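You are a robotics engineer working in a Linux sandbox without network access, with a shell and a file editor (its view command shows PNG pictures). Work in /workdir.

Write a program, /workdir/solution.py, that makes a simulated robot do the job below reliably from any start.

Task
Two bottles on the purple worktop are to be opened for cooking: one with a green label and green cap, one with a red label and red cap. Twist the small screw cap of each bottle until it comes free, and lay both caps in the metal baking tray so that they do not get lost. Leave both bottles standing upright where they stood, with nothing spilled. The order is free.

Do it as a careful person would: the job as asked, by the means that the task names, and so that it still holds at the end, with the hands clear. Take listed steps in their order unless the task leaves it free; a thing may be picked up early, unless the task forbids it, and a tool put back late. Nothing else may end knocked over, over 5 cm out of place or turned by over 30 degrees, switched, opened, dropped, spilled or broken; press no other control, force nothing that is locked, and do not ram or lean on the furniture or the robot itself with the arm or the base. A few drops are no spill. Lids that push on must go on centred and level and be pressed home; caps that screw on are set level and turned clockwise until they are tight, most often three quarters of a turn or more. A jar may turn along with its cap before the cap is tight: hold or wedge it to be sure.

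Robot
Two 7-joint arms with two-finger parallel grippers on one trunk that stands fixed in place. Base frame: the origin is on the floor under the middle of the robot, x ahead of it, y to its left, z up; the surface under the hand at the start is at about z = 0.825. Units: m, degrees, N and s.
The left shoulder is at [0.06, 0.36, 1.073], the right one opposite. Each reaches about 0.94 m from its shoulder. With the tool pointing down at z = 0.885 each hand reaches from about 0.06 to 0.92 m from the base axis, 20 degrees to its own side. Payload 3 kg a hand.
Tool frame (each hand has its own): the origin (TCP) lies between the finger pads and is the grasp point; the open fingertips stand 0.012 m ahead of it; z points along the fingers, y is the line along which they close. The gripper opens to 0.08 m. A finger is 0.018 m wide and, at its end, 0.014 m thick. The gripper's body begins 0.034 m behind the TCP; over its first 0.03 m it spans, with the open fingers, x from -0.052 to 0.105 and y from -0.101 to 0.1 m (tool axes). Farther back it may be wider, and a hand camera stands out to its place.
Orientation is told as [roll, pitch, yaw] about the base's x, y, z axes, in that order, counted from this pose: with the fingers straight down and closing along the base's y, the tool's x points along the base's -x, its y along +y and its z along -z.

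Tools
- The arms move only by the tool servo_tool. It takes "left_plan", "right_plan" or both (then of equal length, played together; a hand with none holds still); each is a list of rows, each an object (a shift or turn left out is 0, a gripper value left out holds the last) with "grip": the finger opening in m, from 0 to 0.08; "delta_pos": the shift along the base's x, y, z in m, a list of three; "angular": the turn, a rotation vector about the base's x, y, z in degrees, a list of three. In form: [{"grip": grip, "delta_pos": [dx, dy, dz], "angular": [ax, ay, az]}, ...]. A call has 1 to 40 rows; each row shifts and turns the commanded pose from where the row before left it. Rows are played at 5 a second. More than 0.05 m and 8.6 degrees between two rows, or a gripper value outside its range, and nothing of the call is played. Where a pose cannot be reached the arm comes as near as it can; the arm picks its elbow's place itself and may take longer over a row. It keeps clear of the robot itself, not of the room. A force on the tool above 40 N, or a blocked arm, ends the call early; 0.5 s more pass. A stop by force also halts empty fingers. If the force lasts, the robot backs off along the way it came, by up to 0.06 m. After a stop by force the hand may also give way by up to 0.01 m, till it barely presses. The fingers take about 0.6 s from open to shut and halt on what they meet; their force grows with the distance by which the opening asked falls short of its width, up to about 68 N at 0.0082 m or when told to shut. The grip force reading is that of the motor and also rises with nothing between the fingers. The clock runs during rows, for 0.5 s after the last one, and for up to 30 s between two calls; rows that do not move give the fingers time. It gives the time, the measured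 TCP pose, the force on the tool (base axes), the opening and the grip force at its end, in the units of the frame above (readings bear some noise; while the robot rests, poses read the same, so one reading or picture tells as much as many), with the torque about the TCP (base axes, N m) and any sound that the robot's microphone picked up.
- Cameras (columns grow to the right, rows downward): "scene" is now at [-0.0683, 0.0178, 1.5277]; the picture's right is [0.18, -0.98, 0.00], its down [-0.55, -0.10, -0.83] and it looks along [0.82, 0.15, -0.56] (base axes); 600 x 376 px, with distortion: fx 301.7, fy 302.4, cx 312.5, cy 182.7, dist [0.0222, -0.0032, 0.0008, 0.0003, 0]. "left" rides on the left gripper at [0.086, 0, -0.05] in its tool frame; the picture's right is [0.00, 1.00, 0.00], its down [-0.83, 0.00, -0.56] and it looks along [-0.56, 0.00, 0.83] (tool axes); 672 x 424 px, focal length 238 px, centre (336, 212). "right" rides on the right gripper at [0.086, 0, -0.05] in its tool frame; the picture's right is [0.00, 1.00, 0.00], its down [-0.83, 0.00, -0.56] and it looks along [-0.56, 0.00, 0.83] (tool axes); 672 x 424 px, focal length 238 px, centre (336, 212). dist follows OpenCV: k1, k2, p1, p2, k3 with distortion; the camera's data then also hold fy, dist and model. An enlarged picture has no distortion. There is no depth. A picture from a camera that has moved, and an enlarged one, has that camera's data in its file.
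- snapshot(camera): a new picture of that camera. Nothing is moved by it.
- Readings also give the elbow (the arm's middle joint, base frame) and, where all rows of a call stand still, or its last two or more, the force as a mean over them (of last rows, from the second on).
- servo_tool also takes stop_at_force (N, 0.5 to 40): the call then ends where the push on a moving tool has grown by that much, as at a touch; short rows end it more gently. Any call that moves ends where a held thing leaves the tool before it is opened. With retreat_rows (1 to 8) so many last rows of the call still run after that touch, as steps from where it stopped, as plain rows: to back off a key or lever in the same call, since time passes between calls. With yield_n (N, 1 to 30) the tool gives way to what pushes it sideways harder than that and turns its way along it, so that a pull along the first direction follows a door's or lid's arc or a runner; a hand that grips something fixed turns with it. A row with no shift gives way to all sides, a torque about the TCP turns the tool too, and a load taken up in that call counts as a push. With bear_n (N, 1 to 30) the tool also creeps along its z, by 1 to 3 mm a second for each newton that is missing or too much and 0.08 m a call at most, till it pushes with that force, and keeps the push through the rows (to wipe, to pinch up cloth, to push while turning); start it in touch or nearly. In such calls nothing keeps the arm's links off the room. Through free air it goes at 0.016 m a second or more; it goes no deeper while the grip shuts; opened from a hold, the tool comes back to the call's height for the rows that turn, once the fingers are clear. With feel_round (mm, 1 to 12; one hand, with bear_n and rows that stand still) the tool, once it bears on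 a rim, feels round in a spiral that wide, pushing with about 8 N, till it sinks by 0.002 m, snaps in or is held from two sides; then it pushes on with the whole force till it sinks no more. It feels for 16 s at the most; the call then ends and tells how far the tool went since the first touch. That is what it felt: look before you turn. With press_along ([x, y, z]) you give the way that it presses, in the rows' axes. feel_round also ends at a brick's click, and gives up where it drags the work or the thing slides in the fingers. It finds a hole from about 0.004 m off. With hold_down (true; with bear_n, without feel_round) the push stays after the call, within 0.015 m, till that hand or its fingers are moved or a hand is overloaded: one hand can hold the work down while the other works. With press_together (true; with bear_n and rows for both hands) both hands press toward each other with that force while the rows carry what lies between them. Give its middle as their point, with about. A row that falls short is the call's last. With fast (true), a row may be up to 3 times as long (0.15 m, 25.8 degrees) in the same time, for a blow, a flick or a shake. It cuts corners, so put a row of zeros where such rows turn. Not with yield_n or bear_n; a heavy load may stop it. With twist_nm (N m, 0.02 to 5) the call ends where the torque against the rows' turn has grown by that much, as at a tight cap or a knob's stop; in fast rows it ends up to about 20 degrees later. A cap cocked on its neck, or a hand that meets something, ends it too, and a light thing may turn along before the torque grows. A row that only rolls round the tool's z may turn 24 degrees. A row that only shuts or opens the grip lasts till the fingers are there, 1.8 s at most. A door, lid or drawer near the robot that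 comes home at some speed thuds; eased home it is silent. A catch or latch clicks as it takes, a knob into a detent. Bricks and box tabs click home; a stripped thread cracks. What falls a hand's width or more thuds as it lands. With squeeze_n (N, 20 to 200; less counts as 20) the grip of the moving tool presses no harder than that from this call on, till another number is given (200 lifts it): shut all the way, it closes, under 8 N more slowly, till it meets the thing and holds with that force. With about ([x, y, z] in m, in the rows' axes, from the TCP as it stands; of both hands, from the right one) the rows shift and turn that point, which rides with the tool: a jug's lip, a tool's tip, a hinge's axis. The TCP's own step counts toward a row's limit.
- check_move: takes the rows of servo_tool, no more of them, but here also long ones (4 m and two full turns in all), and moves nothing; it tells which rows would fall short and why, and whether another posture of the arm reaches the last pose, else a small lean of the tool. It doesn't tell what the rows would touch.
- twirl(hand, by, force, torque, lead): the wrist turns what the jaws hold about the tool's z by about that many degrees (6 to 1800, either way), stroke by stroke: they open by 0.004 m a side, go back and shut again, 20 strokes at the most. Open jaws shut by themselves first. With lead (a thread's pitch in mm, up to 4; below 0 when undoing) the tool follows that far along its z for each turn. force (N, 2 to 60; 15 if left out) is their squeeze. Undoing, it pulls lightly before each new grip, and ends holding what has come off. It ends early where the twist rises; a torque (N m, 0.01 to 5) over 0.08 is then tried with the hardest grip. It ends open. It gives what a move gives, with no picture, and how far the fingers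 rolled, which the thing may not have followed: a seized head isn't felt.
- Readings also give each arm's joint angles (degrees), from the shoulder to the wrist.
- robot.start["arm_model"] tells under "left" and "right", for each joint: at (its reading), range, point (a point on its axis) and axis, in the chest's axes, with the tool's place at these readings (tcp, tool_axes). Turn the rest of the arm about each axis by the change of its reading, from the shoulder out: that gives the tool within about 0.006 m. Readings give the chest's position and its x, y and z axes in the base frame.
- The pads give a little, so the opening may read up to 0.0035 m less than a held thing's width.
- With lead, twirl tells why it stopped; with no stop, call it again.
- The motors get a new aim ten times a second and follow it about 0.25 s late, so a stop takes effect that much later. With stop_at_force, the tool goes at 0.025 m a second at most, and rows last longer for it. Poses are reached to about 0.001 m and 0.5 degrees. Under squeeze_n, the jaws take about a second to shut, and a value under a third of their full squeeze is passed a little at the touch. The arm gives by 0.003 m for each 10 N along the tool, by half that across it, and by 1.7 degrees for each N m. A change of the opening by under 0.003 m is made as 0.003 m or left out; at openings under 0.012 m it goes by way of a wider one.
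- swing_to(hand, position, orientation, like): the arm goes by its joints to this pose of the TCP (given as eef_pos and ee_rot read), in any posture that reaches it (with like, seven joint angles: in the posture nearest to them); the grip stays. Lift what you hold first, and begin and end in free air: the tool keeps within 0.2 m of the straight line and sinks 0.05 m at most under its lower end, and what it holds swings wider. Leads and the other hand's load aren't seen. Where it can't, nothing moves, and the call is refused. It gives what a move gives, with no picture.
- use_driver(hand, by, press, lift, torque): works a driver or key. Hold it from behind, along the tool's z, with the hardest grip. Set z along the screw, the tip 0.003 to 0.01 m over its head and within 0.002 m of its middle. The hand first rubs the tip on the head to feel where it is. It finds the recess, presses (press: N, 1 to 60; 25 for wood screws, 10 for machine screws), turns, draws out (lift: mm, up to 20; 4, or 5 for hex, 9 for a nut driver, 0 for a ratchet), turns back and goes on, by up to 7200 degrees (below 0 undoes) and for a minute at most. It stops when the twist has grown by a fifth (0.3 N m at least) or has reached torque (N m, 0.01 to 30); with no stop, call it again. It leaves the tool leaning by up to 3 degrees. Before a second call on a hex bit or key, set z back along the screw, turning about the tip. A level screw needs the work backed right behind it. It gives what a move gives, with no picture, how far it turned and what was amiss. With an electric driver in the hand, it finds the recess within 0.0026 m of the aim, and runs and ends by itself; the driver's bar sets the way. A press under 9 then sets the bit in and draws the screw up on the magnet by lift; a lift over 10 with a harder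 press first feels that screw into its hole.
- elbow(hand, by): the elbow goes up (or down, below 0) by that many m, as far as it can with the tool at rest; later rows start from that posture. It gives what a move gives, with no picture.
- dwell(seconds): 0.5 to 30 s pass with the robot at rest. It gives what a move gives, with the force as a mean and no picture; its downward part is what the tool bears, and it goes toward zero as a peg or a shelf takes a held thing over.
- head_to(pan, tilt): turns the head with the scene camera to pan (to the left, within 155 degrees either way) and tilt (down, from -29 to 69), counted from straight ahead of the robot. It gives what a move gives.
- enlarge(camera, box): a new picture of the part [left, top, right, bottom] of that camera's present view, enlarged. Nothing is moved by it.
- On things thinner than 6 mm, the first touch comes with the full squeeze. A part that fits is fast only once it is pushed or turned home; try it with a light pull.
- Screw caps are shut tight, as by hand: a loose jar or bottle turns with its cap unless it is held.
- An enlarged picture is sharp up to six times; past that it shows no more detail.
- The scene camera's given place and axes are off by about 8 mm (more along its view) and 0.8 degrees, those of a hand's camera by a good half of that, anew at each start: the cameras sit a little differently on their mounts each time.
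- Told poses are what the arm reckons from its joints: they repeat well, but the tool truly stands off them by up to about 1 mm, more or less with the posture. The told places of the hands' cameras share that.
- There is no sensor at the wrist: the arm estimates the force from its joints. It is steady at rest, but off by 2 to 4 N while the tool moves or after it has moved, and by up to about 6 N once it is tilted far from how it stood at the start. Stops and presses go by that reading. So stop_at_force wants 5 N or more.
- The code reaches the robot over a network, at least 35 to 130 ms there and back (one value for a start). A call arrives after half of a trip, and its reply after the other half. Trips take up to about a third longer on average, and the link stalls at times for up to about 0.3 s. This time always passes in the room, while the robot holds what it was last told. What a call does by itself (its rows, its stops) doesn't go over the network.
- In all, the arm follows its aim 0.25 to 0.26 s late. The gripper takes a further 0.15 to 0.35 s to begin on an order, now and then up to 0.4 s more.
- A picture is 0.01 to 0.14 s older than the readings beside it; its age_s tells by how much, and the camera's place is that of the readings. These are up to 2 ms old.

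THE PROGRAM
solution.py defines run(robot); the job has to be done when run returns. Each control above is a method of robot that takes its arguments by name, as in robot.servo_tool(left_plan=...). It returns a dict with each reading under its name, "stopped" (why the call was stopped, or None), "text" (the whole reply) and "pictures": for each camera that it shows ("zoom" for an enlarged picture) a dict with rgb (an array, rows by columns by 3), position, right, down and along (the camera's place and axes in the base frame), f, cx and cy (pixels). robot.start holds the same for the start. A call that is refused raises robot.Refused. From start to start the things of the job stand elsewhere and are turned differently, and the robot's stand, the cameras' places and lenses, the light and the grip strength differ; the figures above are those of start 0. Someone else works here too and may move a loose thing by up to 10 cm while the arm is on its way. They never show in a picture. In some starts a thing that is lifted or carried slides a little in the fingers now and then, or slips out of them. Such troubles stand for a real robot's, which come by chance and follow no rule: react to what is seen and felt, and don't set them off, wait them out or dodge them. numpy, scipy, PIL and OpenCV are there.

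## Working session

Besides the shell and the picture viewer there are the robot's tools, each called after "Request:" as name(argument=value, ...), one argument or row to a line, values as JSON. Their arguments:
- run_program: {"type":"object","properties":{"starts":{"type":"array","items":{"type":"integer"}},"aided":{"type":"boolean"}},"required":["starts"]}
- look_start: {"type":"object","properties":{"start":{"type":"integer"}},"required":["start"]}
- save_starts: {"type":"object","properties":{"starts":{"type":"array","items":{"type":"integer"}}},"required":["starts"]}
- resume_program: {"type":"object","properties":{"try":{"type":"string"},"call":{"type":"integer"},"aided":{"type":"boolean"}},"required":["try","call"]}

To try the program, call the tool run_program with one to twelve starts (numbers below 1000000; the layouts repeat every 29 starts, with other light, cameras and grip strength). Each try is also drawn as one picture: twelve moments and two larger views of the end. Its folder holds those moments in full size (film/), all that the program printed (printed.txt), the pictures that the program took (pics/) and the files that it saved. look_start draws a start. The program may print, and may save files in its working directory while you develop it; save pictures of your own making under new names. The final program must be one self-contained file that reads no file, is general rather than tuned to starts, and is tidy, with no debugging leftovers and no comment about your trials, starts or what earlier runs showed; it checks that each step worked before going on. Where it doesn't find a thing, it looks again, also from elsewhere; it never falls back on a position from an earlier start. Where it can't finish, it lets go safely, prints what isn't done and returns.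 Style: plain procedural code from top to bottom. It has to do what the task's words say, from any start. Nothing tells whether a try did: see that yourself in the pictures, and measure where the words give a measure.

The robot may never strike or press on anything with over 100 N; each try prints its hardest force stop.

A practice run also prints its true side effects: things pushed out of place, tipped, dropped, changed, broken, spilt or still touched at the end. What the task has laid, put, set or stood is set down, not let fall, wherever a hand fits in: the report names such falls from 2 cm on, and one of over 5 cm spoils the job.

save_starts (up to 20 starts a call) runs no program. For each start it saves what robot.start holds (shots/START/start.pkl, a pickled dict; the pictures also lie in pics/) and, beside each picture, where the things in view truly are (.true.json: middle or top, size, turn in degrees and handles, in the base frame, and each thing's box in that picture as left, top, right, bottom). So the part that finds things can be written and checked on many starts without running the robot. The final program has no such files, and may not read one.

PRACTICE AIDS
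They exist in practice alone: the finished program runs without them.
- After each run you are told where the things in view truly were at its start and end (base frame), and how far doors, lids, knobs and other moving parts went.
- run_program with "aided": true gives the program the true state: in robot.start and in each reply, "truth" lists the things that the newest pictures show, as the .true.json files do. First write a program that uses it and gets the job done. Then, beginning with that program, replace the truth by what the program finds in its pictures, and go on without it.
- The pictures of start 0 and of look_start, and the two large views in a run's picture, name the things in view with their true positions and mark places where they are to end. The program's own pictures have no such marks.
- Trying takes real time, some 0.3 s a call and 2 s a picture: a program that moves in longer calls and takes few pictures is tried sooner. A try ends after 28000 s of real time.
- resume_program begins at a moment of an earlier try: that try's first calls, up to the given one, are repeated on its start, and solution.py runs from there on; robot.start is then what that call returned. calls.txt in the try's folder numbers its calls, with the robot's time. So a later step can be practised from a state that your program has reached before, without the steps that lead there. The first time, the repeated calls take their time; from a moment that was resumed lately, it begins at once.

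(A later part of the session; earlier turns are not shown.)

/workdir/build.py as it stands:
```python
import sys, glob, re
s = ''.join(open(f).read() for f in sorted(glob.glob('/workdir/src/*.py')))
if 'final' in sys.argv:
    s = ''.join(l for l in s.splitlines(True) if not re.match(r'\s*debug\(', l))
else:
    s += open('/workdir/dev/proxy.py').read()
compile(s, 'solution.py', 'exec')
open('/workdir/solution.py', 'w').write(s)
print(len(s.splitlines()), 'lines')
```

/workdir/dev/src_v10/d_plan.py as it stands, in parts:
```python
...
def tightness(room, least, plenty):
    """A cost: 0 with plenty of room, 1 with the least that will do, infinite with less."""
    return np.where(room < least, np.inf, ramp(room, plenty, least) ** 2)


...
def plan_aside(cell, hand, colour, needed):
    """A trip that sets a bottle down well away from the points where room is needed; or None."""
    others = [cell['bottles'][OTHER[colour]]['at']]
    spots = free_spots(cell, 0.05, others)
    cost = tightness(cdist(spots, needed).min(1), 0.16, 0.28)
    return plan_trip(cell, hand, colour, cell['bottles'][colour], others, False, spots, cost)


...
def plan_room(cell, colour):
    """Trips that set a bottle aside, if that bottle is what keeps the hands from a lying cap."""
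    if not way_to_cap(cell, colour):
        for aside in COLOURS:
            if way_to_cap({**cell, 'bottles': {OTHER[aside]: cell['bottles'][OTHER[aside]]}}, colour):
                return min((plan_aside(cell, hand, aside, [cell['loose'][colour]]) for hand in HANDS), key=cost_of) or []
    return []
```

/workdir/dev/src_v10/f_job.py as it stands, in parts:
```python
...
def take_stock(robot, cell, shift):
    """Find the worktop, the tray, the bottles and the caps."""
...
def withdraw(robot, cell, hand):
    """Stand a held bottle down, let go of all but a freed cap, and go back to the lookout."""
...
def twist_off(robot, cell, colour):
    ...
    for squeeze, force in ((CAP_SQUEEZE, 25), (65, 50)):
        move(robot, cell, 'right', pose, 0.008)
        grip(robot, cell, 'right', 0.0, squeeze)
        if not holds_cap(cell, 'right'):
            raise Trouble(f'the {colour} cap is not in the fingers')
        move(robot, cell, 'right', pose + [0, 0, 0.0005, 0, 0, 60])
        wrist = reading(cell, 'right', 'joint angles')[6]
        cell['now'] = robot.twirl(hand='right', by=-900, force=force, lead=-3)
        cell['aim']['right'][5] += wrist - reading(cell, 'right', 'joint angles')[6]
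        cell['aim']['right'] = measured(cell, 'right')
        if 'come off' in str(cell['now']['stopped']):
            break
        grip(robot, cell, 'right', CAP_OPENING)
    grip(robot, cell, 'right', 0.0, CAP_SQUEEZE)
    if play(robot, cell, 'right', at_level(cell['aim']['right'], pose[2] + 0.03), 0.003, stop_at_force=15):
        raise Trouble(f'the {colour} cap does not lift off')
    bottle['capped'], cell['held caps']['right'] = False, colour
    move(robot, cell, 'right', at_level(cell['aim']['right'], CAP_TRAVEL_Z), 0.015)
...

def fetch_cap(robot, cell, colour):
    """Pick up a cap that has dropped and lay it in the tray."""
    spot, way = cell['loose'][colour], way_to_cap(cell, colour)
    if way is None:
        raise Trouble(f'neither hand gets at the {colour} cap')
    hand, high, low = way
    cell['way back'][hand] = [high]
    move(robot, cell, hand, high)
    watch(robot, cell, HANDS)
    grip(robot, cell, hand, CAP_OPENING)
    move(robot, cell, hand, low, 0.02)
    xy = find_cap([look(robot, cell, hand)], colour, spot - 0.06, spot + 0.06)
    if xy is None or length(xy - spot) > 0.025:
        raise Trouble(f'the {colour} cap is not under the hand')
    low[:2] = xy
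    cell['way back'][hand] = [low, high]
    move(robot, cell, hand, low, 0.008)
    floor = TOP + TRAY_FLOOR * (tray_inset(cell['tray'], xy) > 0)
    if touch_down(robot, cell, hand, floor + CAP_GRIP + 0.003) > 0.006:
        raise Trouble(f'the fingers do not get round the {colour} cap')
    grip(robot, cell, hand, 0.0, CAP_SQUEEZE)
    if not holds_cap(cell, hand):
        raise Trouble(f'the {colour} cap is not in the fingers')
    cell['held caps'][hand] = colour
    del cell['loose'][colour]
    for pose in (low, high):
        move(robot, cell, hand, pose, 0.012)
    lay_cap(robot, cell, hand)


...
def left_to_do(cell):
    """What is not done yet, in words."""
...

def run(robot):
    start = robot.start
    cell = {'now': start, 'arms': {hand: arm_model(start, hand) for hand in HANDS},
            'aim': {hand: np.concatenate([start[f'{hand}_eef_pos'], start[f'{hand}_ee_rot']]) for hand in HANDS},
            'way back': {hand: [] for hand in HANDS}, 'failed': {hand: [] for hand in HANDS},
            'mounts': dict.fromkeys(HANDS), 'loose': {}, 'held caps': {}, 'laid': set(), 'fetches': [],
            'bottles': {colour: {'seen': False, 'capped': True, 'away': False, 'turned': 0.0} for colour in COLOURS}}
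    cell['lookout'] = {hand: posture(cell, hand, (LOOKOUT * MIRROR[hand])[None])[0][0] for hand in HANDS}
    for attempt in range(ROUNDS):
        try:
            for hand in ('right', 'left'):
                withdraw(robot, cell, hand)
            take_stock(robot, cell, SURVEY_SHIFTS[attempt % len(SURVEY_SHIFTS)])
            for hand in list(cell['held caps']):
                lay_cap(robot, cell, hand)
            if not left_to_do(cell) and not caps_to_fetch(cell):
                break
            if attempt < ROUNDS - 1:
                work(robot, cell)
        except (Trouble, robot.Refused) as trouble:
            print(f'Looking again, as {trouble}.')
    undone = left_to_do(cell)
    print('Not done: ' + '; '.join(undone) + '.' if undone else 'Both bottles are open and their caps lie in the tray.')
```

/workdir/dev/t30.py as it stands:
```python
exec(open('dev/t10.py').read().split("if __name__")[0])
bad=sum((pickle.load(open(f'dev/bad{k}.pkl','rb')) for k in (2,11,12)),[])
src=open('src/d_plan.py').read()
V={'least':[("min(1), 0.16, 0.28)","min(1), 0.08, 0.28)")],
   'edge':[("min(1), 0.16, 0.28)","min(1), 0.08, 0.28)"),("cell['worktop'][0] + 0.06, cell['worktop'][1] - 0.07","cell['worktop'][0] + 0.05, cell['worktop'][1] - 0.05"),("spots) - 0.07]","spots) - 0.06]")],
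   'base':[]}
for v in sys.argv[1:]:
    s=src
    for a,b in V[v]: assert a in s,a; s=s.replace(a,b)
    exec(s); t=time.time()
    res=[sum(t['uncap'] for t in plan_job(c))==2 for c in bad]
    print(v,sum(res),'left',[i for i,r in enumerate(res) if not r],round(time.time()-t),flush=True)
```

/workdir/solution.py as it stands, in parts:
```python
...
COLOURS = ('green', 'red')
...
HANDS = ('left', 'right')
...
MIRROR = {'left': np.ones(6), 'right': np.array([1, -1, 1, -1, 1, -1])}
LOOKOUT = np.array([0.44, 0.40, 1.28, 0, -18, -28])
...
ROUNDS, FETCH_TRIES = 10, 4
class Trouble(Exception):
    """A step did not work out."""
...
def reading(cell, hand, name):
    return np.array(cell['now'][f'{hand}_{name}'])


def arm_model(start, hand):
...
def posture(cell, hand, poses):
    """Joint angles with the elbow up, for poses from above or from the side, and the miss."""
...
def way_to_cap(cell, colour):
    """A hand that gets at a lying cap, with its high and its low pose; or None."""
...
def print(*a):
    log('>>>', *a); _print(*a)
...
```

```bash
cd /workdir && export OMP_NUM_THREADS=1; python3 dev/t10.py > dev/o1.txt; python3 - <<'EOF'
p='src/d_plan.py'; s=open(p).read()
a="    cost = tightness(cdist(spots, needed).min(1), 0.16, 0.28)\n"; assert a in s
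s=s.replace(a,"    cost = (np.maximum(0.28 - cdist(spots, needed).min(1), 0) / 0.12) ** 2\n"); open(p,'w').write(s)
EOF
python3 dev/t10.py > dev/o2.txt & python3 dev/t30.py base; wait; diff <(sed 's/ [0-9.]*s$//' dev/o1.txt) <(sed 's/ [0-9.]*s$//' dev/o2.txt) | cut -c1-220
```

```text
base 11 left [1, 5, 7, 10, 14, 15, 16, 17, 18, 19, 20, 21, 22, 24] 62
12c12
< 10 [ 0.55 -0.68] 4.9 L:r(1.4,az-83,d0.31) L:g*(2.0,az-55,d0.80) L:r*(1.4,az-93,d0.31)
---
> 10 [ 0.55 -0.68] 4.9 L:r(1.4,az-65,d0.31) L:g*(2.0,az-55,d0.80) L:r*(1.4,az-93,d0.31)
19c19
< 17 [ 0.6  -0.68] 4.8 L:g(1.6,az-95,d0.48) L:r*(1.7,az-59,d0.37) L:g*(1.6,az-65,d0.48)
---
> 17 [ 0.6  -0.68] 4.8 L:g(1.6,az-89,d0.48) L:r*(1.7,az-59,d0.37) L:g*(1.6,az-65,d0.48)
```

```bash
cd /workdir && python3 - <<'EOF'
def rep(a,b):
    global s
    assert s.count(a)==1,a
    s=s.replace(a,b)
p='src/f_job.py'; s=open(p).read()
rep("""        cell['aim']['right'][5] += wrist - reading(cell, 'right', 'joint angles')[6]
""","""        cell['aim']['right'][5] += wrist - reading(cell, 'right', 'joint angles')[6]  # keeps count of full turns
""")
rep("""def run(robot):
    start = robot.start
    cell = {'now': start, 'arms': {hand: arm_model(start, hand) for hand in HANDS},
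            'aim': {hand: np.concatenate([start[f'{hand}_eef_pos'], start[f'{hand}_ee_rot']]) for hand in HANDS},
            'way back': {hand: [] for hand in HANDS}, 'failed': {hand: [] for hand in HANDS},
            'mounts': dict.fromkeys(HANDS), 'loose': {}, 'held caps': {}, 'laid': set(), 'fetches': [],
            'bottles': {colour: {'seen': False, 'capped': True, 'away': False, 'turned': 0.0} for colour in COLOURS}}
    cell['lookout'] = {hand: posture(cell, hand, (LOOKOUT * MIRROR[hand])[None])[0][0] for hand in HANDS}
    for attempt in range(ROUNDS):
        try:
            for hand in ('right', 'left'):
                withdraw(robot, cell, hand)
            take_stock(""","""def first_state(start):
    \"\"\"All that the program keeps in mind, as it is before the first survey.\"\"\"
    cell = {
        'now': start,  # the robot's last reply
        'arms': {hand: arm_model(start, hand) for hand in HANDS},
        'aim': {hand: np.concatenate([start[f'{hand}_eef_pos'], start[f'{hand}_ee_rot']]) for hand in HANDS},
        'way back': {hand: [] for hand in HANDS},  # the poses by which a hand gets clear again
        'failed': {hand: [] for hand in HANDS},  # stops at which a hand did not get hold of a bottle
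        'mounts': dict.fromkeys(HANDS),  # how each hand camera truly sits
        'bottles': {colour: {'seen': False, 'capped': True, 'away': False, 'turned': 0.0} for colour in COLOURS},
        'held caps': {},  # the colour of the cap that a hand holds
        'loose': {},  # where each cap lies that is off its bottle
        'laid': set(),  # the caps that were laid in the tray by hand
        'fetches': [],  # a cap's colour for each try to pick it up
    }
    cell['lookout'] = {hand: posture(cell, hand, (LOOKOUT * MIRROR[hand])[None])[0][0] for hand in HANDS}
    return cell


def clear_hands(robot, cell):
    \"\"\"Withdraw both hands. Gives whether they got clear.\"\"\"
    clear = True
    for hand in ('right', 'left'):
        try:
            withdraw(robot, cell, hand)
        except (Trouble, robot.Refused) as trouble:
            print(f'The {hand} hand is not clear, as {trouble}.')
            clear = False
    return clear


def run(robot):
    \"\"\"Survey, work and survey again, until a survey shows the job done.\"\"\"
    cell = first_state(robot.start)
    for attempt in range(ROUNDS):
        if not clear_hands(robot, cell):
            continue
        try:
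            take_stock(""")
rep("""            print(f'Looking again, as {trouble}.')
    undone = left_to_do(cell)
""","""            print(f'Looking again, as {trouble}.')
    clear_hands(robot, cell)
    undone = left_to_do(cell)
""")
open(p,'w').write(s)
EOF
python3 build.py final; awk 'length>120{print FILENAME": "FNR": "length}' solution.py; grep -n "debug\|show(" solution.py; python3 -m pyflakes solution.py 2>&1 | head; python3 - <<'EOF'
import ast,re
s=open('/workdir/solution.py').read(); t=ast.parse(s)
names=[n.name for n in t.body if isinstance(n,ast.FunctionDef)]+[x.id for n in t.body if isinstance(n,ast.Assign) for tg in n.targets for x in ast.walk(tg) if isinstance(x,ast.Name)]
print('unused',[n for n in names if len(re.findall(r'\b'+n+r'\b',s))<2])
print('no doc',[n.name for n in t.body if isinstance(n,ast.FunctionDef) and not ast.get_docstring(n)])
EOF
```

```text
1193 lines
solution.py: 691: 121
python3.13: No module named pyflakes
unused ['run']
no doc ['heading', 'bearing', 'length', 'at_height', 'grid', 'camera_axes', 'ramp', 'project', 'in_frame', 'reading', 'arm_model', 'rotation_of', 'top_pose', 'at_level', 'cost_of', 'at_home', 'degrees_between', 'snapshot', 'look', 'cap_in_tray', 'holds_cap']
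```

```bash
cd /workdir && python3 - <<'EOF'
p='src/d_plan.py'; s=open(p).read()
a="""                return min((plan_aside(cell, hand, aside, [cell['loose'][colour]]) for hand in HANDS), key=cost_of) or []
"""
assert a in s
s=s.replace(a,"""                plans = [plan_aside(cell, hand, aside, [cell['loose'][colour]]) for hand in HANDS]
                return min(plans, key=cost_of) or []
"""); open(p,'w').write(s)
EOF
export OMP_NUM_THREADS=1; timeout 400 python3 dev/mock.py 5 1 $(seq 0 7) > dev/o1.txt 2>dev/e1.txt & timeout 400 python3 dev/mock.py 5 1 $(seq 8 15) > dev/o2.txt 2>dev/e2.txt; wait; cat dev/o1.txt dev/o2.txt | grep -c OK; cat dev/o1.txt dev/o2.txt | grep "FAIL" | sed -E "s/'slide@[0-9]+',? ?//g" | cut -c1-420; tail -qn1 dev/e1.txt dev/e2.txt; python3 build.py final; cp solution.py dev/final_v1.py; python3 -c "print([29*(37+11*i)+i for i in range(29)])"
```

```text
15
14 FAIL 221 ['move red@25', 'slip [ 0.701 -0.016]@33', 'refuse', ] 6 > the right hand was stopped: left the tool. > neither hand gets at the green cap. > neither hand gets at the green cap. > neither hand gets at the green cap. > neither hand gets at the green cap. Not done: the green cap is not in the tray.  SHORT 0.069 ('right', array([   0.697,   -0.392,    1.13 ,    0.   ,    0.   , -136.696]), array([ -23.25 ,  
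1194 lines
[1073, 1393, 1713, 2033, 2353, 2673, 2993, 3313, 3633, 3953, 4273, 4593, 4913, 5233, 5553, 5873, 6193, 6513, 6833, 7153, 7473, 7793, 8113, 8433, 8753, 9073, 9393, 9713, 10033]
```

```bash
cd /workdir && python3 - <<'EOF'
def rep(a,b):
    global s
    assert s.count(a)==1,a
    s=s.replace(a,b)
p='src/f_job.py'; s=open(p).read()
rep("""def fetch_cap(robot, cell, colour):
    \"\"\"Pick up a cap that has dropped and lay it in the tray.\"\"\"
    spot, way = cell['loose'][colour], way_to_cap(cell, colour)
    if way is None:
        raise Trouble(f'neither hand gets at the {colour} cap')
    hand, high, low = way
""","""def fetch_cap(robot, cell, colour, hand, high, low):
    \"\"\"Pick up a cap that has dropped, by way of a high and a low pose, and lay it in the tray.\"\"\"
    spot = cell['loose'][colour]
""")
rep("""        fetch_cap(robot, cell, colour)
""","""        way = way_to_cap(cell, colour)
        if way:
            fetch_cap(robot, cell, colour, *way)
""")
open(p,'w').write(s)
EOF
export OMP_NUM_THREADS=1; timeout 400 python3 dev/mock.py 5 1 $(seq 16 23) > dev/o1.txt 2>dev/e1.txt & timeout 400 python3 dev/mock.py 5 1 14 $(seq 24 28) > dev/o2.txt 2>dev/e2.txt; wait; cat dev/o1.txt dev/o2.txt | grep -c OK; cat dev/o1.txt dev/o2.txt | grep "FAIL" | sed -E "s/'slide@[0-9]+',? ?//g" | cut -c1-320; tail -qn1 dev/e1.txt dev/e2.txt; python3 build.py final; cp solution.py dev/final_v1.py; awk 'length>120' solution.py
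```

```text
13
17 FAIL 220 ['refuse', 'move tray@48', 'stuck', 'move tray@79', 'slip [ 0.71  -0.558]@147', 'move green@163', 'move green@210'] 3 > the tray has been moved. > the green cap is not seen in the tray. Both bottles are open and their caps lie in the tray.  
1193 lines
```

Request:
run_program(
  starts=[1073,1393,1713,2033,2353,2673,2993,3313,3633,3953,4273,4593],
)

```text
start 1073: the program ran to its end; ended at 362 s after 216 calls; force stops 0; side effects: none; picture: runs/011_start1073/film.png
truly, at the start (base frame, m): verjuice bottle middle [0.63, 0.381, 0.949], turned -153.0 degrees; baking tray middle [0.663, -0.138, 0.837], turned 170.0 degrees; vinegar bottle middle [0.813, 0.086, 0.949], turned 74.0 degrees; lid middle [0.63, 0.381, 1.068], turned -153.0 degrees; lid middle [0.813, 0.086, 1.068], turned 74.0 degrees
truly, at the end (base frame, m): verjuice bottle middle [0.63, 0.382, 0.949], turned -152.0 degrees; baking tray middle [0.663, -0.138, 0.837], turned 170.0 degrees; vinegar bottle middle [0.814, 0.086, 0.949], turned 74.0 degrees; heater adapter cord middle [0.788, -0.559, 1.296]
truly, parts that move: oven knob turns from 0 (shut) to 210 (open) degrees: 0 at the start, 0 to 0 on the way, 0 at the end; front right burner knob turns from 0 (shut) to 160 (open) degrees: 0 at the start, 0 to 0 on the way, 0 at the end; cooker gas valve turns from 0 (shut) to 90 (open) degrees: 0 at the start, 0 to 0 on the way, 0 at the end; middle corner cupboard door turns from 0 (shut) to 100 (open) degrees: 0 at the start, 0 to 0 on the way, 0 at the end
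Both bottles are open and their caps lie in the tray.

start 1393: the program ran to its end; ended at 319 s after 196 calls; force stops 0; side effects: none; picture: runs/011_start1393/film.png
truly, at the start (base frame, m): verjuice bottle middle [0.827, 0.279, 0.949], turned -41.0 degrees; baking tray middle [0.688, -0.414, 0.837], turned 54.0 degrees; vinegar bottle middle [0.547, 0.102, 0.949], turned -120.0 degrees; lid middle [0.547, 0.102, 1.068], turned -120.0 degrees; lid middle [0.827, 0.279, 1.068], turned -41.0 degrees
truly, at the end (base frame, m): verjuice bottle middle [0.827, 0.28, 0.949], turned -40.0 degrees; baking tray middle [0.688, -0.414, 0.837], turned 54.0 degrees; vinegar bottle middle [0.547, 0.103, 0.949], turned -121.0 degrees; heater adapter cord middle [0.788, -0.509, 1.296]
truly, parts that move: cooker gas valve turns from 0 (shut) to 90 (open) degrees: 0 at the start, 0 to 0 on the way, 0 at the end; right corner cupboard door turns from 0 (shut) to 100 (open) degrees: 0 at the start, 0 to 0 on the way, 0 at the end
Both bottles are open and their caps lie in the tray.

start 1713: the program ran to its end; ended at 415 s after 282 calls; force stops 0; side effects: none; picture: runs/011_start1713/film.png
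truly, at the start (base frame, m): verjuice bottle middle [0.605, 0.368, 0.949], turned 75.0 degrees; baking tray middle [0.655, -0.141, 0.837], turned -21.0 degrees; vinegar bottle middle [0.77, 0.153, 0.949], turned -131.0 degrees; lid middle [0.605, 0.368, 1.068], turned 75.0 degrees; lid middle [0.77, 0.153, 1.068], turned -131.0 degrees
truly, at the end (base frame, m): verjuice bottle middle [0.606, 0.369, 0.949], turned 82.0 degrees; baking tray middle [0.655, -0.141, 0.837], turned -21.0 degrees; vinegar bottle middle [0.771, 0.154, 0.949], turned -130.0 degrees; heater adapter cord middle [0.788, -0.509, 1.296]
truly, parts that move: oven knob turns from 0 (shut) to 210 (open) degrees: 0 at the start, 0 to 0 on the way, 0 at the end; middle corner cupboard door turns from 0 (shut) to 100 (open) degrees: 0 at the start, 0 to 0 on the way, 0 at the end; cooker gas valve turns from 0 (shut) to 90 (open) degrees: 0 at the start, 0 to 0 on the way, 0 at the end
Both bottles are open and their caps lie in the tray.

start 2033: the program ran to its end; ended at 399 s after 266 calls; force stops 0; side effects: none; picture: runs/011_start2033/film.png
truly, at the start (base frame, m): verjuice bottle middle [0.727, 0.124, 0.949], turned -19.0 degrees; baking tray middle [0.725, -0.431, 0.837], turned 47.0 degrees; vinegar bottle middle [0.845, 0.058, 0.949], turned 96.0 degrees; lid middle [0.727, 0.124, 1.068], turned -19.0 degrees; lid middle [0.845, 0.058, 1.068], turned 96.0 degrees
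truly, at the end (base frame, m): verjuice bottle middle [0.728, 0.125, 0.949], turned -19.0 degrees; baking tray middle [0.725, -0.431, 0.837], turned 47.0 degrees; vinegar bottle middle [0.845, 0.057, 0.949], turned 96.0 degrees; heater adapter cord middle [0.838, -0.559, 1.296]
truly, parts that move: cooker gas valve turns from 0 (shut) to 90 (open) degrees: 0 at the start, 0 to 0 on the way, 0 at the end; right corner cupboard door turns from 0 (shut) to 100 (open) degrees: 0 at the start, 0 to 0 on the way, 0 at the end
Both bottles are open and their caps lie in the tray.

start 2353: the program ran to its end; ended at 361 s after 226 calls; force stops 0; side effects: none; picture: runs/011_start2353/film.png
truly, at the start (base frame, m): verjuice bottle middle [0.718, 0.31, 0.949], turned 108.0 degrees; baking tray middle [0.684, -0.463, 0.837], turned -94.0 degrees; vinegar bottle middle [0.831, -0.055, 0.949], turned 80.0 degrees; lid middle [0.718, 0.31, 1.068], turned 108.0 degrees; lid middle [0.831, -0.055, 1.068], turned 80.0 degrees
truly, at the end (base frame, m): verjuice bottle middle [0.718, 0.31, 0.949], turned 107.0 degrees; baking tray middle [0.684, -0.463, 0.837], turned -94.0 degrees; vinegar bottle middle [0.828, -0.053, 0.949], turned 83.0 degrees; heater adapter cord middle [0.838, -0.559, 1.296]
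truly, parts that move: cooker gas valve turns from 0 (shut) to 90 (open) degrees: 0 at the start, 0 to 0 on the way, 0 at the end; oven knob turns from 0 (shut) to 210 (open) degrees: 0 at the start, 0 to 0 on the way, 0 at the end; right corner cupboard door turns from 0 (shut) to 100 (open) degrees: 0 at the start, 0 to 0 on the way, 0 at the end
Both bottles are open and their caps lie in the tray.

start 2673: the program ran to its end; ended at 322 s after 204 calls; force stops 0; side effects: none; picture: runs/011_start2673/film.png
truly, at the start (base frame, m): verjuice bottle middle [0.779, 0.241, 0.949], turned -74.0 degrees; baking tray middle [0.789, -0.39, 0.837], turned 101.0 degrees; vinegar bottle middle [0.734, -0.004, 0.949], turned -141.0 degrees; lid middle [0.734, -0.004, 1.068], turned -141.0 degrees; lid middle [0.779, 0.241, 1.068], turned -74.0 degrees
truly, at the end (base frame, m): verjuice bottle middle [0.778, 0.241, 0.949], turned -75.0 degrees; baking tray middle [0.789, -0.39, 0.837], turned 101.0 degrees; vinegar bottle middle [0.734, -0.004, 0.949], turned -141.0 degrees; heater adapter cord middle [0.838, -0.559, 1.296]
truly, parts that move: cooker gas valve turns from 0 (shut) to 90 (open) degrees: 0 at the start, 0 to 0 on the way, 0 at the end
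Both bottles are open and their caps lie in the tray.

start 2993: the program ran to its end; ended at 393 s after 266 calls; force stops 0; side effects: none; picture: runs/011_start2993/film.png
truly, at the start (base frame, m): verjuice bottle middle [0.624, 0.133, 0.949], turned 42.0 degrees; baking tray middle [0.71, -0.403, 0.837], turned -171.0 degrees; vinegar bottle middle [0.853, -0.107, 0.949], turned -58.0 degrees; lid middle [0.624, 0.133, 1.068], turned 42.0 degrees; lid middle [0.853, -0.107, 1.068], turned -58.0 degrees
truly, at the end (base frame, m): verjuice bottle middle [0.624, 0.133, 0.949], turned 41.0 degrees; baking tray middle [0.71, -0.403, 0.837], turned -171.0 degrees; vinegar bottle middle [0.853, -0.107, 0.949], turned -58.0 degrees; heater adapter cord middle [0.838, -0.509, 1.296]
truly, parts that move: right corner cupboard door turns from 0 (shut) to 100 (open) degrees: 0 at the start, 0 to 0 on the way, 0 at the end; cooker gas valve turns from 0 (shut) to 90 (open) degrees: 0 at the start, 0 to 0 on the way, 0 at the end
Both bottles are open and their caps lie in the tray.

start 3313: the program ran to its end; ended at 368 s after 246 calls; force stops 0; side effects: none; picture: runs/011_start3313/film.png
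truly, at the start (base frame, m): verjuice bottle middle [0.63, 0.046, 0.949], turned 170.0 degrees; baking tray middle [0.765, -0.524, 0.837], turned -54.0 degrees; vinegar bottle middle [0.94, -0.171, 0.949], turned 21.0 degrees; lid middle [0.63, 0.046, 1.068], turned 170.0 degrees
truly, at the end (base frame, m): verjuice bottle middle [0.63, 0.047, 0.949], turned 170.0 degrees; baking tray middle [0.765, -0.524, 0.837], turned -54.0 degrees; vinegar bottle middle [0.942, -0.172, 0.949], turned 16.0 degrees
truly, parts that move: right corner cupboard door turns from 0 (shut) to 100 (open) degrees: 0 at the start, 0 to 0 on the way, 0 at the end; cooker gas valve turns from 0 (shut) to 90 (open) degrees: 0 at the start, 0 to 0 on the way, 0 at the end
Both bottles are open and their caps lie in the tray.

start 3633: the program ran to its end; ended at 491 s after 334 calls; force stops 0; side effects: none; picture: runs/011_start3633/film.png
truly, at the start (base frame, m): verjuice bottle middle [0.891, 0.106, 0.949], turned 125.0 degrees; baking tray middle [0.719, -0.507, 0.837], turned -7.0 degrees; vinegar bottle middle [0.769, -0.304, 0.949], turned -12.0 degrees; lid middle [0.891, 0.106, 1.068], turned 125.0 degrees; lid middle [0.769, -0.304, 1.068], turned -12.0 degrees
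truly, at the end (base frame, m): verjuice bottle middle [0.891, 0.106, 0.949], turned 130.0 degrees; baking tray middle [0.719, -0.507, 0.837], turned -7.0 degrees; vinegar bottle middle [0.768, -0.304, 0.949], turned -15.0 degrees; heater adapter cord middle [0.838, -0.609, 1.296]
truly, parts that move: cooker gas valve turns from 0 (shut) to 90 (open) degrees: 0 at the start, 0 to 0 on the way, 0 at the end; right corner cupboard door turns from 0 (shut) to 100 (open) degrees: 0 at the start, 0 to 0 on the way, 0 at the end
Both bottles are open and their caps lie in the tray.

start 3953: the program ran to its end; ended at 299 s after 184 calls; force stops 0; side effects: none; picture: runs/011_start3953/film.png
truly, at the start (base frame, m): verjuice bottle middle [0.583, -0.029, 0.949], turned 57.0 degrees; baking tray middle [0.81, -0.396, 0.837], turned -82.0 degrees; vinegar bottle middle [0.861, 0.012, 0.949], turned -110.0 degrees; lid middle [0.583, -0.029, 1.068], turned 57.0 degrees; lid middle [0.861, 0.012, 1.068], turned -110.0 degrees
truly, at the end (base frame, m): verjuice bottle middle [0.583, -0.029, 0.949], turned 57.0 degrees; baking tray middle [0.81, -0.396, 0.837], turned -82.0 degrees; vinegar bottle middle [0.86, 0.016, 0.949], turned -112.0 degrees; heater adapter cord middle [0.838, -0.609, 1.296]
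truly, parts that move: cooker gas valve turns from 0 (shut) to 90 (open) degrees: 0 at the start, 0 to 0 on the way, 0 at the end
Both bottles are open and their caps lie in the tray.

start 4273: the program ran to its end; ended at 428 s after 284 calls; force stops 0; side effects: none; picture: runs/011_start4273/film.png
truly, at the start (base frame, m): verjuice bottle middle [0.86, 0.351, 0.949], turned 137.0 degrees; baking tray middle [0.811, -0.28, 0.837], turned 95.0 degrees; vinegar bottle middle [0.578, -0.008, 0.949], turned -17.0 degrees; lid middle [0.578, -0.008, 1.068], turned -17.0 degrees
truly, at the end (base frame, m): verjuice bottle middle [0.86, 0.351, 0.949], turned 134.0 degrees; baking tray middle [0.811, -0.28, 0.837], turned 95.0 degrees; vinegar bottle middle [0.579, -0.008, 0.949], turned -15.0 degrees; heater adapter cord middle [0.838, -0.559, 1.296]
truly, parts that move: cooker gas valve turns from 0 (shut) to 90 (open) degrees: 0 at the start, 0 to 0 on the way, 0 at the end
Both bottles are open and their caps lie in the tray.

start 4593: the program ran to its end; ended at 278 s after 166 calls; force stops 0; side effects: none; picture: runs/011_start4593/film.png
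truly, at the start (base frame, m): verjuice bottle middle [0.573, -0.085, 0.949], turned 140.0 degrees; baking tray middle [0.684, -0.515, 0.837], turned 136.0 degrees; vinegar bottle middle [0.686, -0.052, 0.949], turned -111.0 degrees; lid middle [0.573, -0.085, 1.068], turned 140.0 degrees; lid middle [0.686, -0.052, 1.068], turned -111.0 degrees; heater adapter cord middle [0.788, -0.609, 1.296]
truly, at the end (base frame, m): verjuice bottle middle [0.573, -0.084, 0.949], turned 140.0 degrees; baking tray middle [0.684, -0.515, 0.837], turned 136.0 degrees; vinegar bottle middle [0.687, -0.052, 0.949], turned -111.0 degrees; heater adapter cord middle [0.788, -0.609, 1.296]
truly, parts that move: cooker gas valve turns from 0 (shut) to 90 (open) degrees: 0 at the start, 0 to 0 on the way, 0 at the end
Both bottles are open and their caps lie in the tray.
```

```bash
cd /workdir; cat > dev/ends.py <<'EOF'
import cv2,glob,sys,numpy as np
ims=[]
for d in sorted(glob.glob(f'runs/{sys.argv[1]}_start*'),key=lambda d:int(d.split('start')[1])):
    im=cv2.imread(d+'/film.png')[600:900,660:1240].copy(); cv2.putText(im,d.split('start')[1],(5,25),0,0.8,(0,255,255),2)
    ims.append(cv2.resize(im,None,fx=.85,fy=.85,interpolation=cv2.INTER_AREA))
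while len(ims)%3: ims.append(ims[0]*0)
cv2.imwrite('dev/a.png',np.vstack([np.hstack(ims[i:i+3]) for i in range(0,len(ims),3)]))
EOF
python3 dev/ends.py 011
```

```text
(no output)
```

View /workdir/dev/a.png

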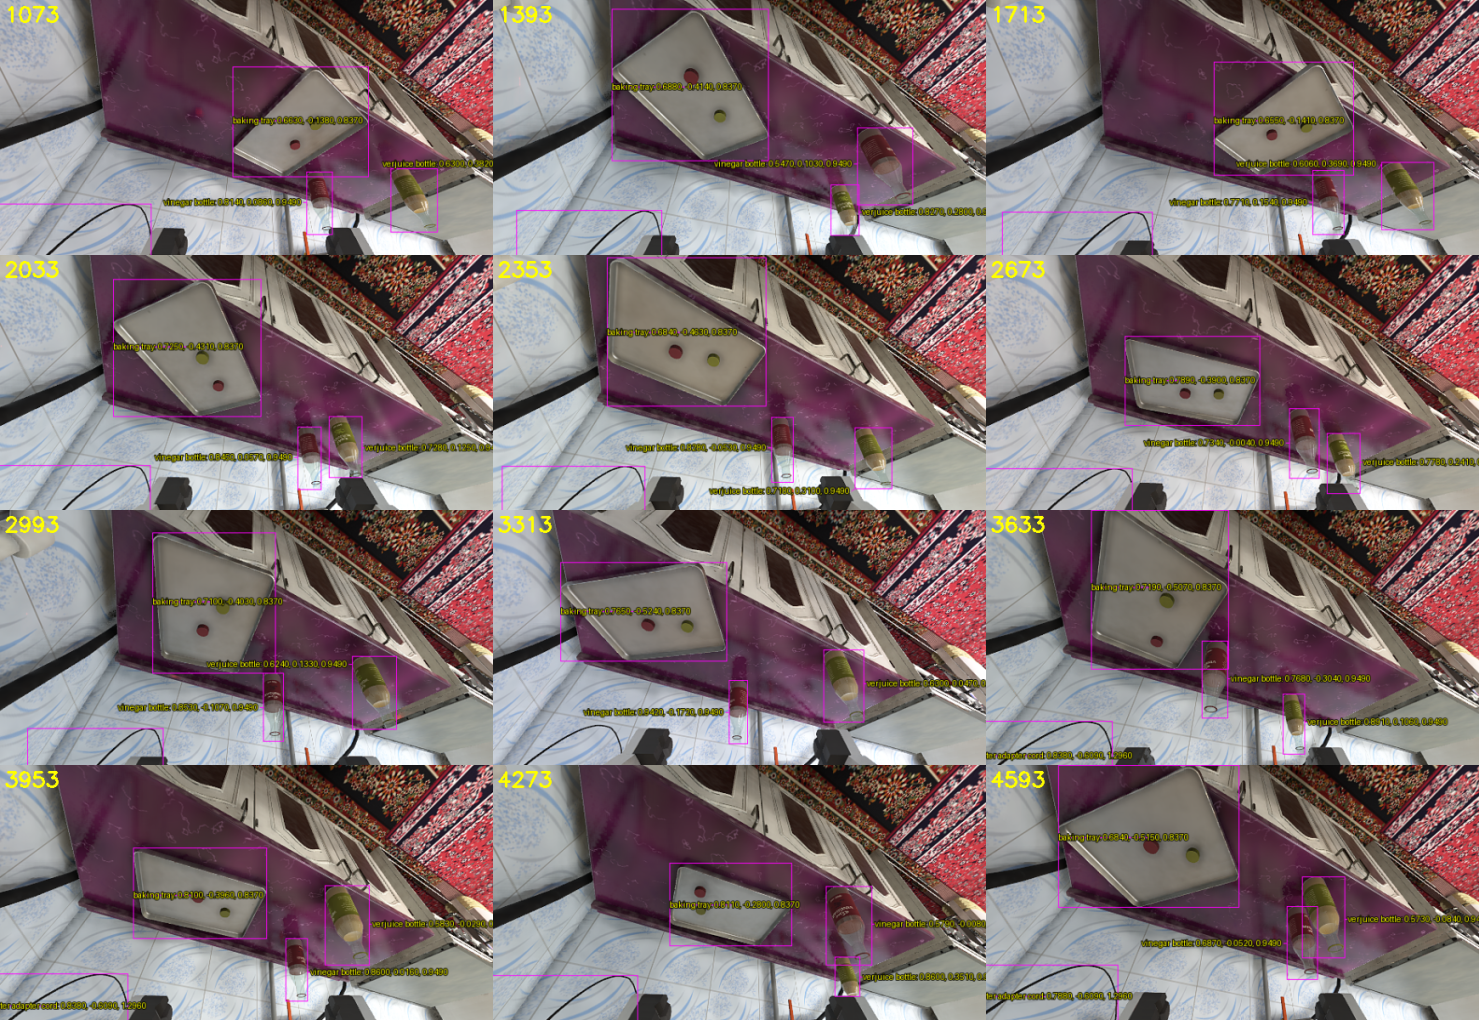

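Request:
run_program(
  starts=[4913,5233,5553,5873,6193,6513,6833,7153,7473,7793,8113,8433],
)

```text
start 4913: the program ran to its end; ended at 336 s after 216 calls; force stops 0; side effects: none; picture: runs/012_start4913/film.png
truly, at the start (base frame, m): verjuice bottle middle [0.736, 0.362, 0.949], turned -72.0 degrees; baking tray middle [0.696, -0.459, 0.837], turned -104.0 degrees; vinegar bottle middle [0.814, 0.011, 0.949], turned -124.0 degrees; lid middle [0.736, 0.362, 1.068], turned -72.0 degrees; lid middle [0.814, 0.011, 1.068], turned -124.0 degrees
truly, at the end (base frame, m): verjuice bottle middle [0.738, 0.363, 0.949], turned -72.0 degrees; baking tray middle [0.696, -0.459, 0.837], turned -104.0 degrees; vinegar bottle middle [0.814, 0.011, 0.949], turned -124.0 degrees; heater adapter cord middle [0.838, -0.559, 1.296]
truly, parts that move: oven knob turns from 0 (shut) to 210 (open) degrees: 0 at the start, 0 to 0 on the way, 0 at the end; cooker gas valve turns from 0 (shut) to 90 (open) degrees: 0 at the start, 0 to 0 on the way, 0 at the end; right corner cupboard door turns from 0 (shut) to 100 (open) degrees: 0 at the start, 0 to 0 on the way, 0 at the end
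Both bottles are open and their caps lie in the tray.

start 5233: the program ran to its end; ended at 406 s after 266 calls; force stops 0; side effects: none; picture: runs/012_start5233/film.png
truly, at the start (base frame, m): verjuice bottle middle [0.841, 0.046, 0.949], turned 167.0 degrees; baking tray middle [0.727, -0.41, 0.837], turned 108.0 degrees; vinegar bottle middle [0.681, 0.17, 0.949], turned -128.0 degrees; lid middle [0.681, 0.17, 1.068], turned -128.0 degrees
truly, at the end (base frame, m): verjuice bottle middle [0.841, 0.046, 0.949], turned 167.0 degrees; baking tray middle [0.727, -0.41, 0.837], turned 108.0 degrees; vinegar bottle middle [0.681, 0.17, 0.949], turned -128.0 degrees; heater adapter cord middle [0.838, -0.559, 1.296]
truly, parts that move: cooker gas valve turns from 0 (shut) to 90 (open) degrees: 0 at the start, 0 to 0 on the way, 0 at the end
Both bottles are open and their caps lie in the tray.

start 5553: the program ran to its end; ended at 305 s after 186 calls; force stops 0; side effects: none; picture: runs/012_start5553/film.png
truly, at the start (base frame, m): verjuice bottle middle [0.694, 0.1, 0.949], turned 140.0 degrees; baking tray middle [0.692, -0.49, 0.837], turned 56.0 degrees; vinegar bottle middle [0.677, -0.152, 0.949], turned 39.0 degrees; lid middle [0.677, -0.152, 1.068], turned 39.0 degrees; lid middle [0.694, 0.1, 1.068], turned 140.0 degrees
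truly, at the end (base frame, m): verjuice bottle middle [0.695, 0.101, 0.949], turned 140.0 degrees; baking tray middle [0.692, -0.49, 0.837], turned 56.0 degrees; vinegar bottle middle [0.677, -0.152, 0.949], turned 39.0 degrees; heater adapter cord middle [0.838, -0.559, 1.296]
truly, parts that move: cooker gas valve turns from 0 (shut) to 90 (open) degrees: 0 at the start, 0 to 0 on the way, 0 at the end; right corner cupboard door turns from 0 (shut) to 100 (open) degrees: 0 at the start, 0 to 0 on the way, 0 at the end
Both bottles are open and their caps lie in the tray.

start 5873: the program ran to its end; ended at 299 s after 178 calls; force stops 0; side effects: none; picture: runs/012_start5873/film.png
truly, at the start (base frame, m): verjuice bottle middle [0.611, -0.082, 0.949], turned 20.0 degrees; baking tray middle [0.726, -0.431, 0.837], turned -88.0 degrees; vinegar bottle middle [0.765, -0.1, 0.949], turned -42.0 degrees; lid middle [0.611, -0.082, 1.068], turned 20.0 degrees; lid middle [0.765, -0.1, 1.068], turned -42.0 degrees; heater adapter cord middle [0.838, -0.509, 1.296]
truly, at the end (base frame, m): verjuice bottle middle [0.611, -0.081, 0.949], turned 20.0 degrees; baking tray middle [0.726, -0.431, 0.837], turned -88.0 degrees; vinegar bottle middle [0.766, -0.094, 0.949], turned -43.0 degrees; heater adapter cord middle [0.838, -0.509, 1.296]
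truly, parts that move: right corner cupboard door turns from 0 (shut) to 100 (open) degrees: 0 at the start, 0 to 0 on the way, 0 at the end; cooker gas valve turns from 0 (shut) to 90 (open) degrees: 0 at the start, 0 to 0 on the way, 0 at the end
Both bottles are open and their caps lie in the tray.

start 6193: the program ran to its end; ended at 352 s after 225 calls; force stops 0; side effects: none; picture: runs/012_start6193/film.png
truly, at the start (base frame, m): verjuice bottle middle [0.674, 0.141, 0.949], turned 92.0 degrees; baking tray middle [0.726, -0.247, 0.837], turned 6.0 degrees; vinegar bottle middle [0.655, -0.046, 0.949], turned -169.0 degrees; lid middle [0.655, -0.046, 1.068], turned -169.0 degrees; lid middle [0.674, 0.141, 1.068], turned 92.0 degrees
truly, at the end (base frame, m): verjuice bottle middle [0.674, 0.141, 0.949], turned 96.0 degrees; baking tray middle [0.726, -0.247, 0.837], turned 6.0 degrees; vinegar bottle middle [0.655, -0.046, 0.949], turned -169.0 degrees; heater adapter cord middle [0.838, -0.559, 1.296]
truly, parts that move: cooker gas valve turns from 0 (shut) to 90 (open) degrees: 0 at the start, 0 to 0 on the way, 0 at the end
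Both bottles are open and their caps lie in the tray.

start 6513: the program ran to its end; ended at 429 s after 291 calls; force stops 0; side effects: none; picture: runs/012_start6513/film.png
truly, at the start (base frame, m): verjuice bottle middle [0.629, -0.044, 0.949], turned -36.0 degrees; baking tray middle [0.777, -0.431, 0.837], turned -23.0 degrees; vinegar bottle middle [0.865, -0.084, 0.949], turned -70.0 degrees; lid middle [0.629, -0.044, 1.068], turned -36.0 degrees; lid middle [0.865, -0.084, 1.068], turned -70.0 degrees
truly, at the end (base frame, m): verjuice bottle middle [0.63, -0.043, 0.949], turned -44.0 degrees; baking tray middle [0.777, -0.431, 0.837], turned -23.0 degrees; vinegar bottle middle [0.864, -0.082, 0.949], turned -74.0 degrees
truly, parts that move: cooker gas valve turns from 0 (shut) to 90 (open) degrees: 0 at the start, 0 to 0 on the way, 0 at the end; right corner cupboard door turns from 0 (shut) to 100 (open) degrees: 0 at the start, 0 to 0 on the way, 0 at the end
Both bottles are open and their caps lie in the tray.

start 6833: the program ran to its end; ended at 268 s after 152 calls; force stops 0; side effects: none; picture: runs/012_start6833/film.png
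truly, at the start (base frame, m): verjuice bottle middle [0.558, 0.1, 0.949], turned 37.0 degrees; baking tray middle [0.738, -0.473, 0.837], turned -5.0 degrees; vinegar bottle middle [0.565, -0.233, 0.949], turned 173.0 degrees; lid middle [0.558, 0.1, 1.068], turned 37.0 degrees; lid middle [0.565, -0.233, 1.068], turned 173.0 degrees; heater adapter cord middle [0.788, -0.559, 1.296]
truly, at the end (base frame, m): verjuice bottle middle [0.558, 0.101, 0.949], turned 37.0 degrees; baking tray middle [0.738, -0.473, 0.837], turned -5.0 degrees; vinegar bottle middle [0.565, -0.233, 0.949], turned 173.0 degrees; heater adapter cord middle [0.788, -0.559, 1.296]
truly, parts that move: cooker gas valve turns from 0 (shut) to 90 (open) degrees: 0 at the start, 0 to 0 on the way, 0 at the end
Both bottles are open and their caps lie in the tray.

start 7153: the program ran to its end; ended at 430 s after 282 calls; force stops 0; side effects: none; picture: runs/012_start7153/film.png
truly, at the start (base frame, m): verjuice bottle middle [0.765, 0.196, 0.949], turned -59.0 degrees; baking tray middle [0.779, -0.325, 0.837], turned 74.0 degrees; vinegar bottle middle [0.643, 0.092, 0.949], turned -65.0 degrees; lid middle [0.643, 0.092, 1.068], turned -65.0 degrees; lid middle [0.765, 0.196, 1.068], turned -59.0 degrees
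truly, at the end (base frame, m): verjuice bottle middle [0.765, 0.196, 0.949], turned -59.0 degrees; baking tray middle [0.779, -0.325, 0.837], turned 74.0 degrees; vinegar bottle middle [0.644, 0.094, 0.949], turned -67.0 degrees
truly, parts that move: cooker gas valve turns from 0 (shut) to 90 (open) degrees: 0 at the start, 0 to 0 on the way, 0 at the end
Both bottles are open and their caps lie in the tray.

start 7473: the program ran to its end; ended at 415 s after 278 calls; force stops 0; side effects: none; picture: runs/012_start7473/film.png
truly, at the start (base frame, m): verjuice bottle middle [0.73, 0.324, 0.949], turned -97.0 degrees; baking tray middle [0.771, -0.293, 0.837], turned 124.0 degrees; vinegar bottle middle [0.86, 0.095, 0.949], turned -1.0 degrees; lid middle [0.73, 0.324, 1.068], turned -97.0 degrees; lid middle [0.86, 0.095, 1.068], turned -1.0 degrees
truly, at the end (base frame, m): verjuice bottle middle [0.731, 0.325, 0.949], turned -97.0 degrees; baking tray middle [0.771, -0.293, 0.837], turned 124.0 degrees; vinegar bottle middle [0.86, 0.095, 0.949], turned -1.0 degrees; heater adapter cord middle [0.838, -0.559, 1.296]
truly, parts that move: cooker gas valve turns from 0 (shut) to 90 (open) degrees: 0 at the start, 0 to 0 on the way, 0 at the end; oven knob turns from 0 (shut) to 210 (open) degrees: 0 at the start, 0 to 0 on the way, 0 at the end
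Both bottles are open and their caps lie in the tray.

start 7793: the program ran to its end; ended at 480 s after 319 calls; force stops 0; side effects: none; picture: runs/012_start7793/film.png
truly, at the start (base frame, m): verjuice bottle middle [0.892, 0.332, 0.949], turned -55.0 degrees; baking tray middle [0.759, -0.417, 0.837], turned 15.0 degrees; vinegar bottle middle [0.646, 0.135, 0.949], turned -142.0 degrees; lid middle [0.646, 0.135, 1.068], turned -142.0 degrees; lid middle [0.892, 0.332, 1.068], turned -55.0 degrees
truly, at the end (base frame, m): verjuice bottle middle [0.892, 0.332, 0.949], turned -47.0 degrees; baking tray middle [0.759, -0.417, 0.837], turned 15.0 degrees; vinegar bottle middle [0.646, 0.134, 0.949], turned -137.0 degrees; heater adapter cord middle [0.838, -0.559, 1.296]
truly, parts that move: cooker gas valve turns from 0 (shut) to 90 (open) degrees: 0 at the start, 0 to 0 on the way, 0 at the end; right corner cupboard door turns from 0 (shut) to 100 (open) degrees: 0 at the start, 0 to 0 on the way, 0 at the end
Both bottles are open and their caps lie in the tray.

start 8113: the program ran to its end; ended at 314 s after 190 calls; force stops 0; side effects: none; picture: runs/012_start8113/film.png
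truly, at the start (base frame, m): verjuice bottle middle [0.783, 0.14, 0.949], turned -113.0 degrees; baking tray middle [0.703, -0.497, 0.837], turned 73.0 degrees; vinegar bottle middle [0.626, -0.141, 0.949], turned -155.0 degrees; lid middle [0.626, -0.141, 1.068], turned -155.0 degrees; lid middle [0.783, 0.14, 1.068], turned -113.0 degrees
truly, at the end (base frame, m): verjuice bottle middle [0.783, 0.14, 0.949], turned -112.0 degrees; baking tray middle [0.703, -0.497, 0.837], turned 73.0 degrees; vinegar bottle middle [0.626, -0.141, 0.949], turned -155.0 degrees; heater adapter cord middle [0.838, -0.559, 1.296]
truly, parts that move: cooker gas valve turns from 0 (shut) to 90 (open) degrees: 0 at the start, 0 to 0 on the way, 0 at the end; right corner cupboard door turns from 0 (shut) to 100 (open) degrees: 0 at the start, 0 to 0 on the way, 0 at the end
Both bottles are open and their caps lie in the tray.

start 8433: the program ran to its end; ended at 410 s after 265 calls; force stops 0; side effects: none; picture: runs/012_start8433/film.png
truly, at the start (base frame, m): verjuice bottle middle [0.741, 0.079, 0.949], turned 108.0 degrees; baking tray middle [0.68, -0.516, 0.837], turned -104.0 degrees; vinegar bottle middle [0.644, 0.125, 0.949], turned 83.0 degrees; lid middle [0.644, 0.125, 1.068], turned 83.0 degrees; lid middle [0.741, 0.079, 1.068], turned 108.0 degrees; heater adapter cord middle [0.838, -0.559, 1.296]
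truly, at the end (base frame, m): verjuice bottle middle [0.741, 0.08, 0.949], turned 108.0 degrees; baking tray middle [0.68, -0.516, 0.837], turned -104.0 degrees; vinegar bottle middle [0.641, 0.127, 0.949], turned 83.0 degrees; heater adapter cord middle [0.838, -0.559, 1.296]
truly, parts that move: cooker gas valve turns from 0 (shut) to 90 (open) degrees: 0 at the start, 0 to 0 on the way, 0 at the end; right corner cupboard door turns from 0 (shut) to 100 (open) degrees: 0 at the start, 0 to 0 on the way, 0 at the end
Both bottles are open and their caps lie in the tray.
```

```bash
cd /workdir; python3 dev/ends.py 012; sed -n 44,60p runs/011_start2353/calls.txt | cut -c1-200
```

```text
44 56.0 s servo_tool
45 57.8 s servo_tool
46 57.9 s snapshot
47 60.0 s servo_tool
48 60.1 s snapshot
49 62.2 s servo_tool
50 62.2 s snapshot
51 63.9 s servo_tool
52 65.9 s servo_tool
53 66.0 s snapshot
54 67.7 s servo_tool
55 69.8 s servo_tool
56 69.8 s snapshot
57 71.5 s servo_tool
58 71.5 s snapshot
59 71.6 s snapshot
60 75.8 s servo_tool
```

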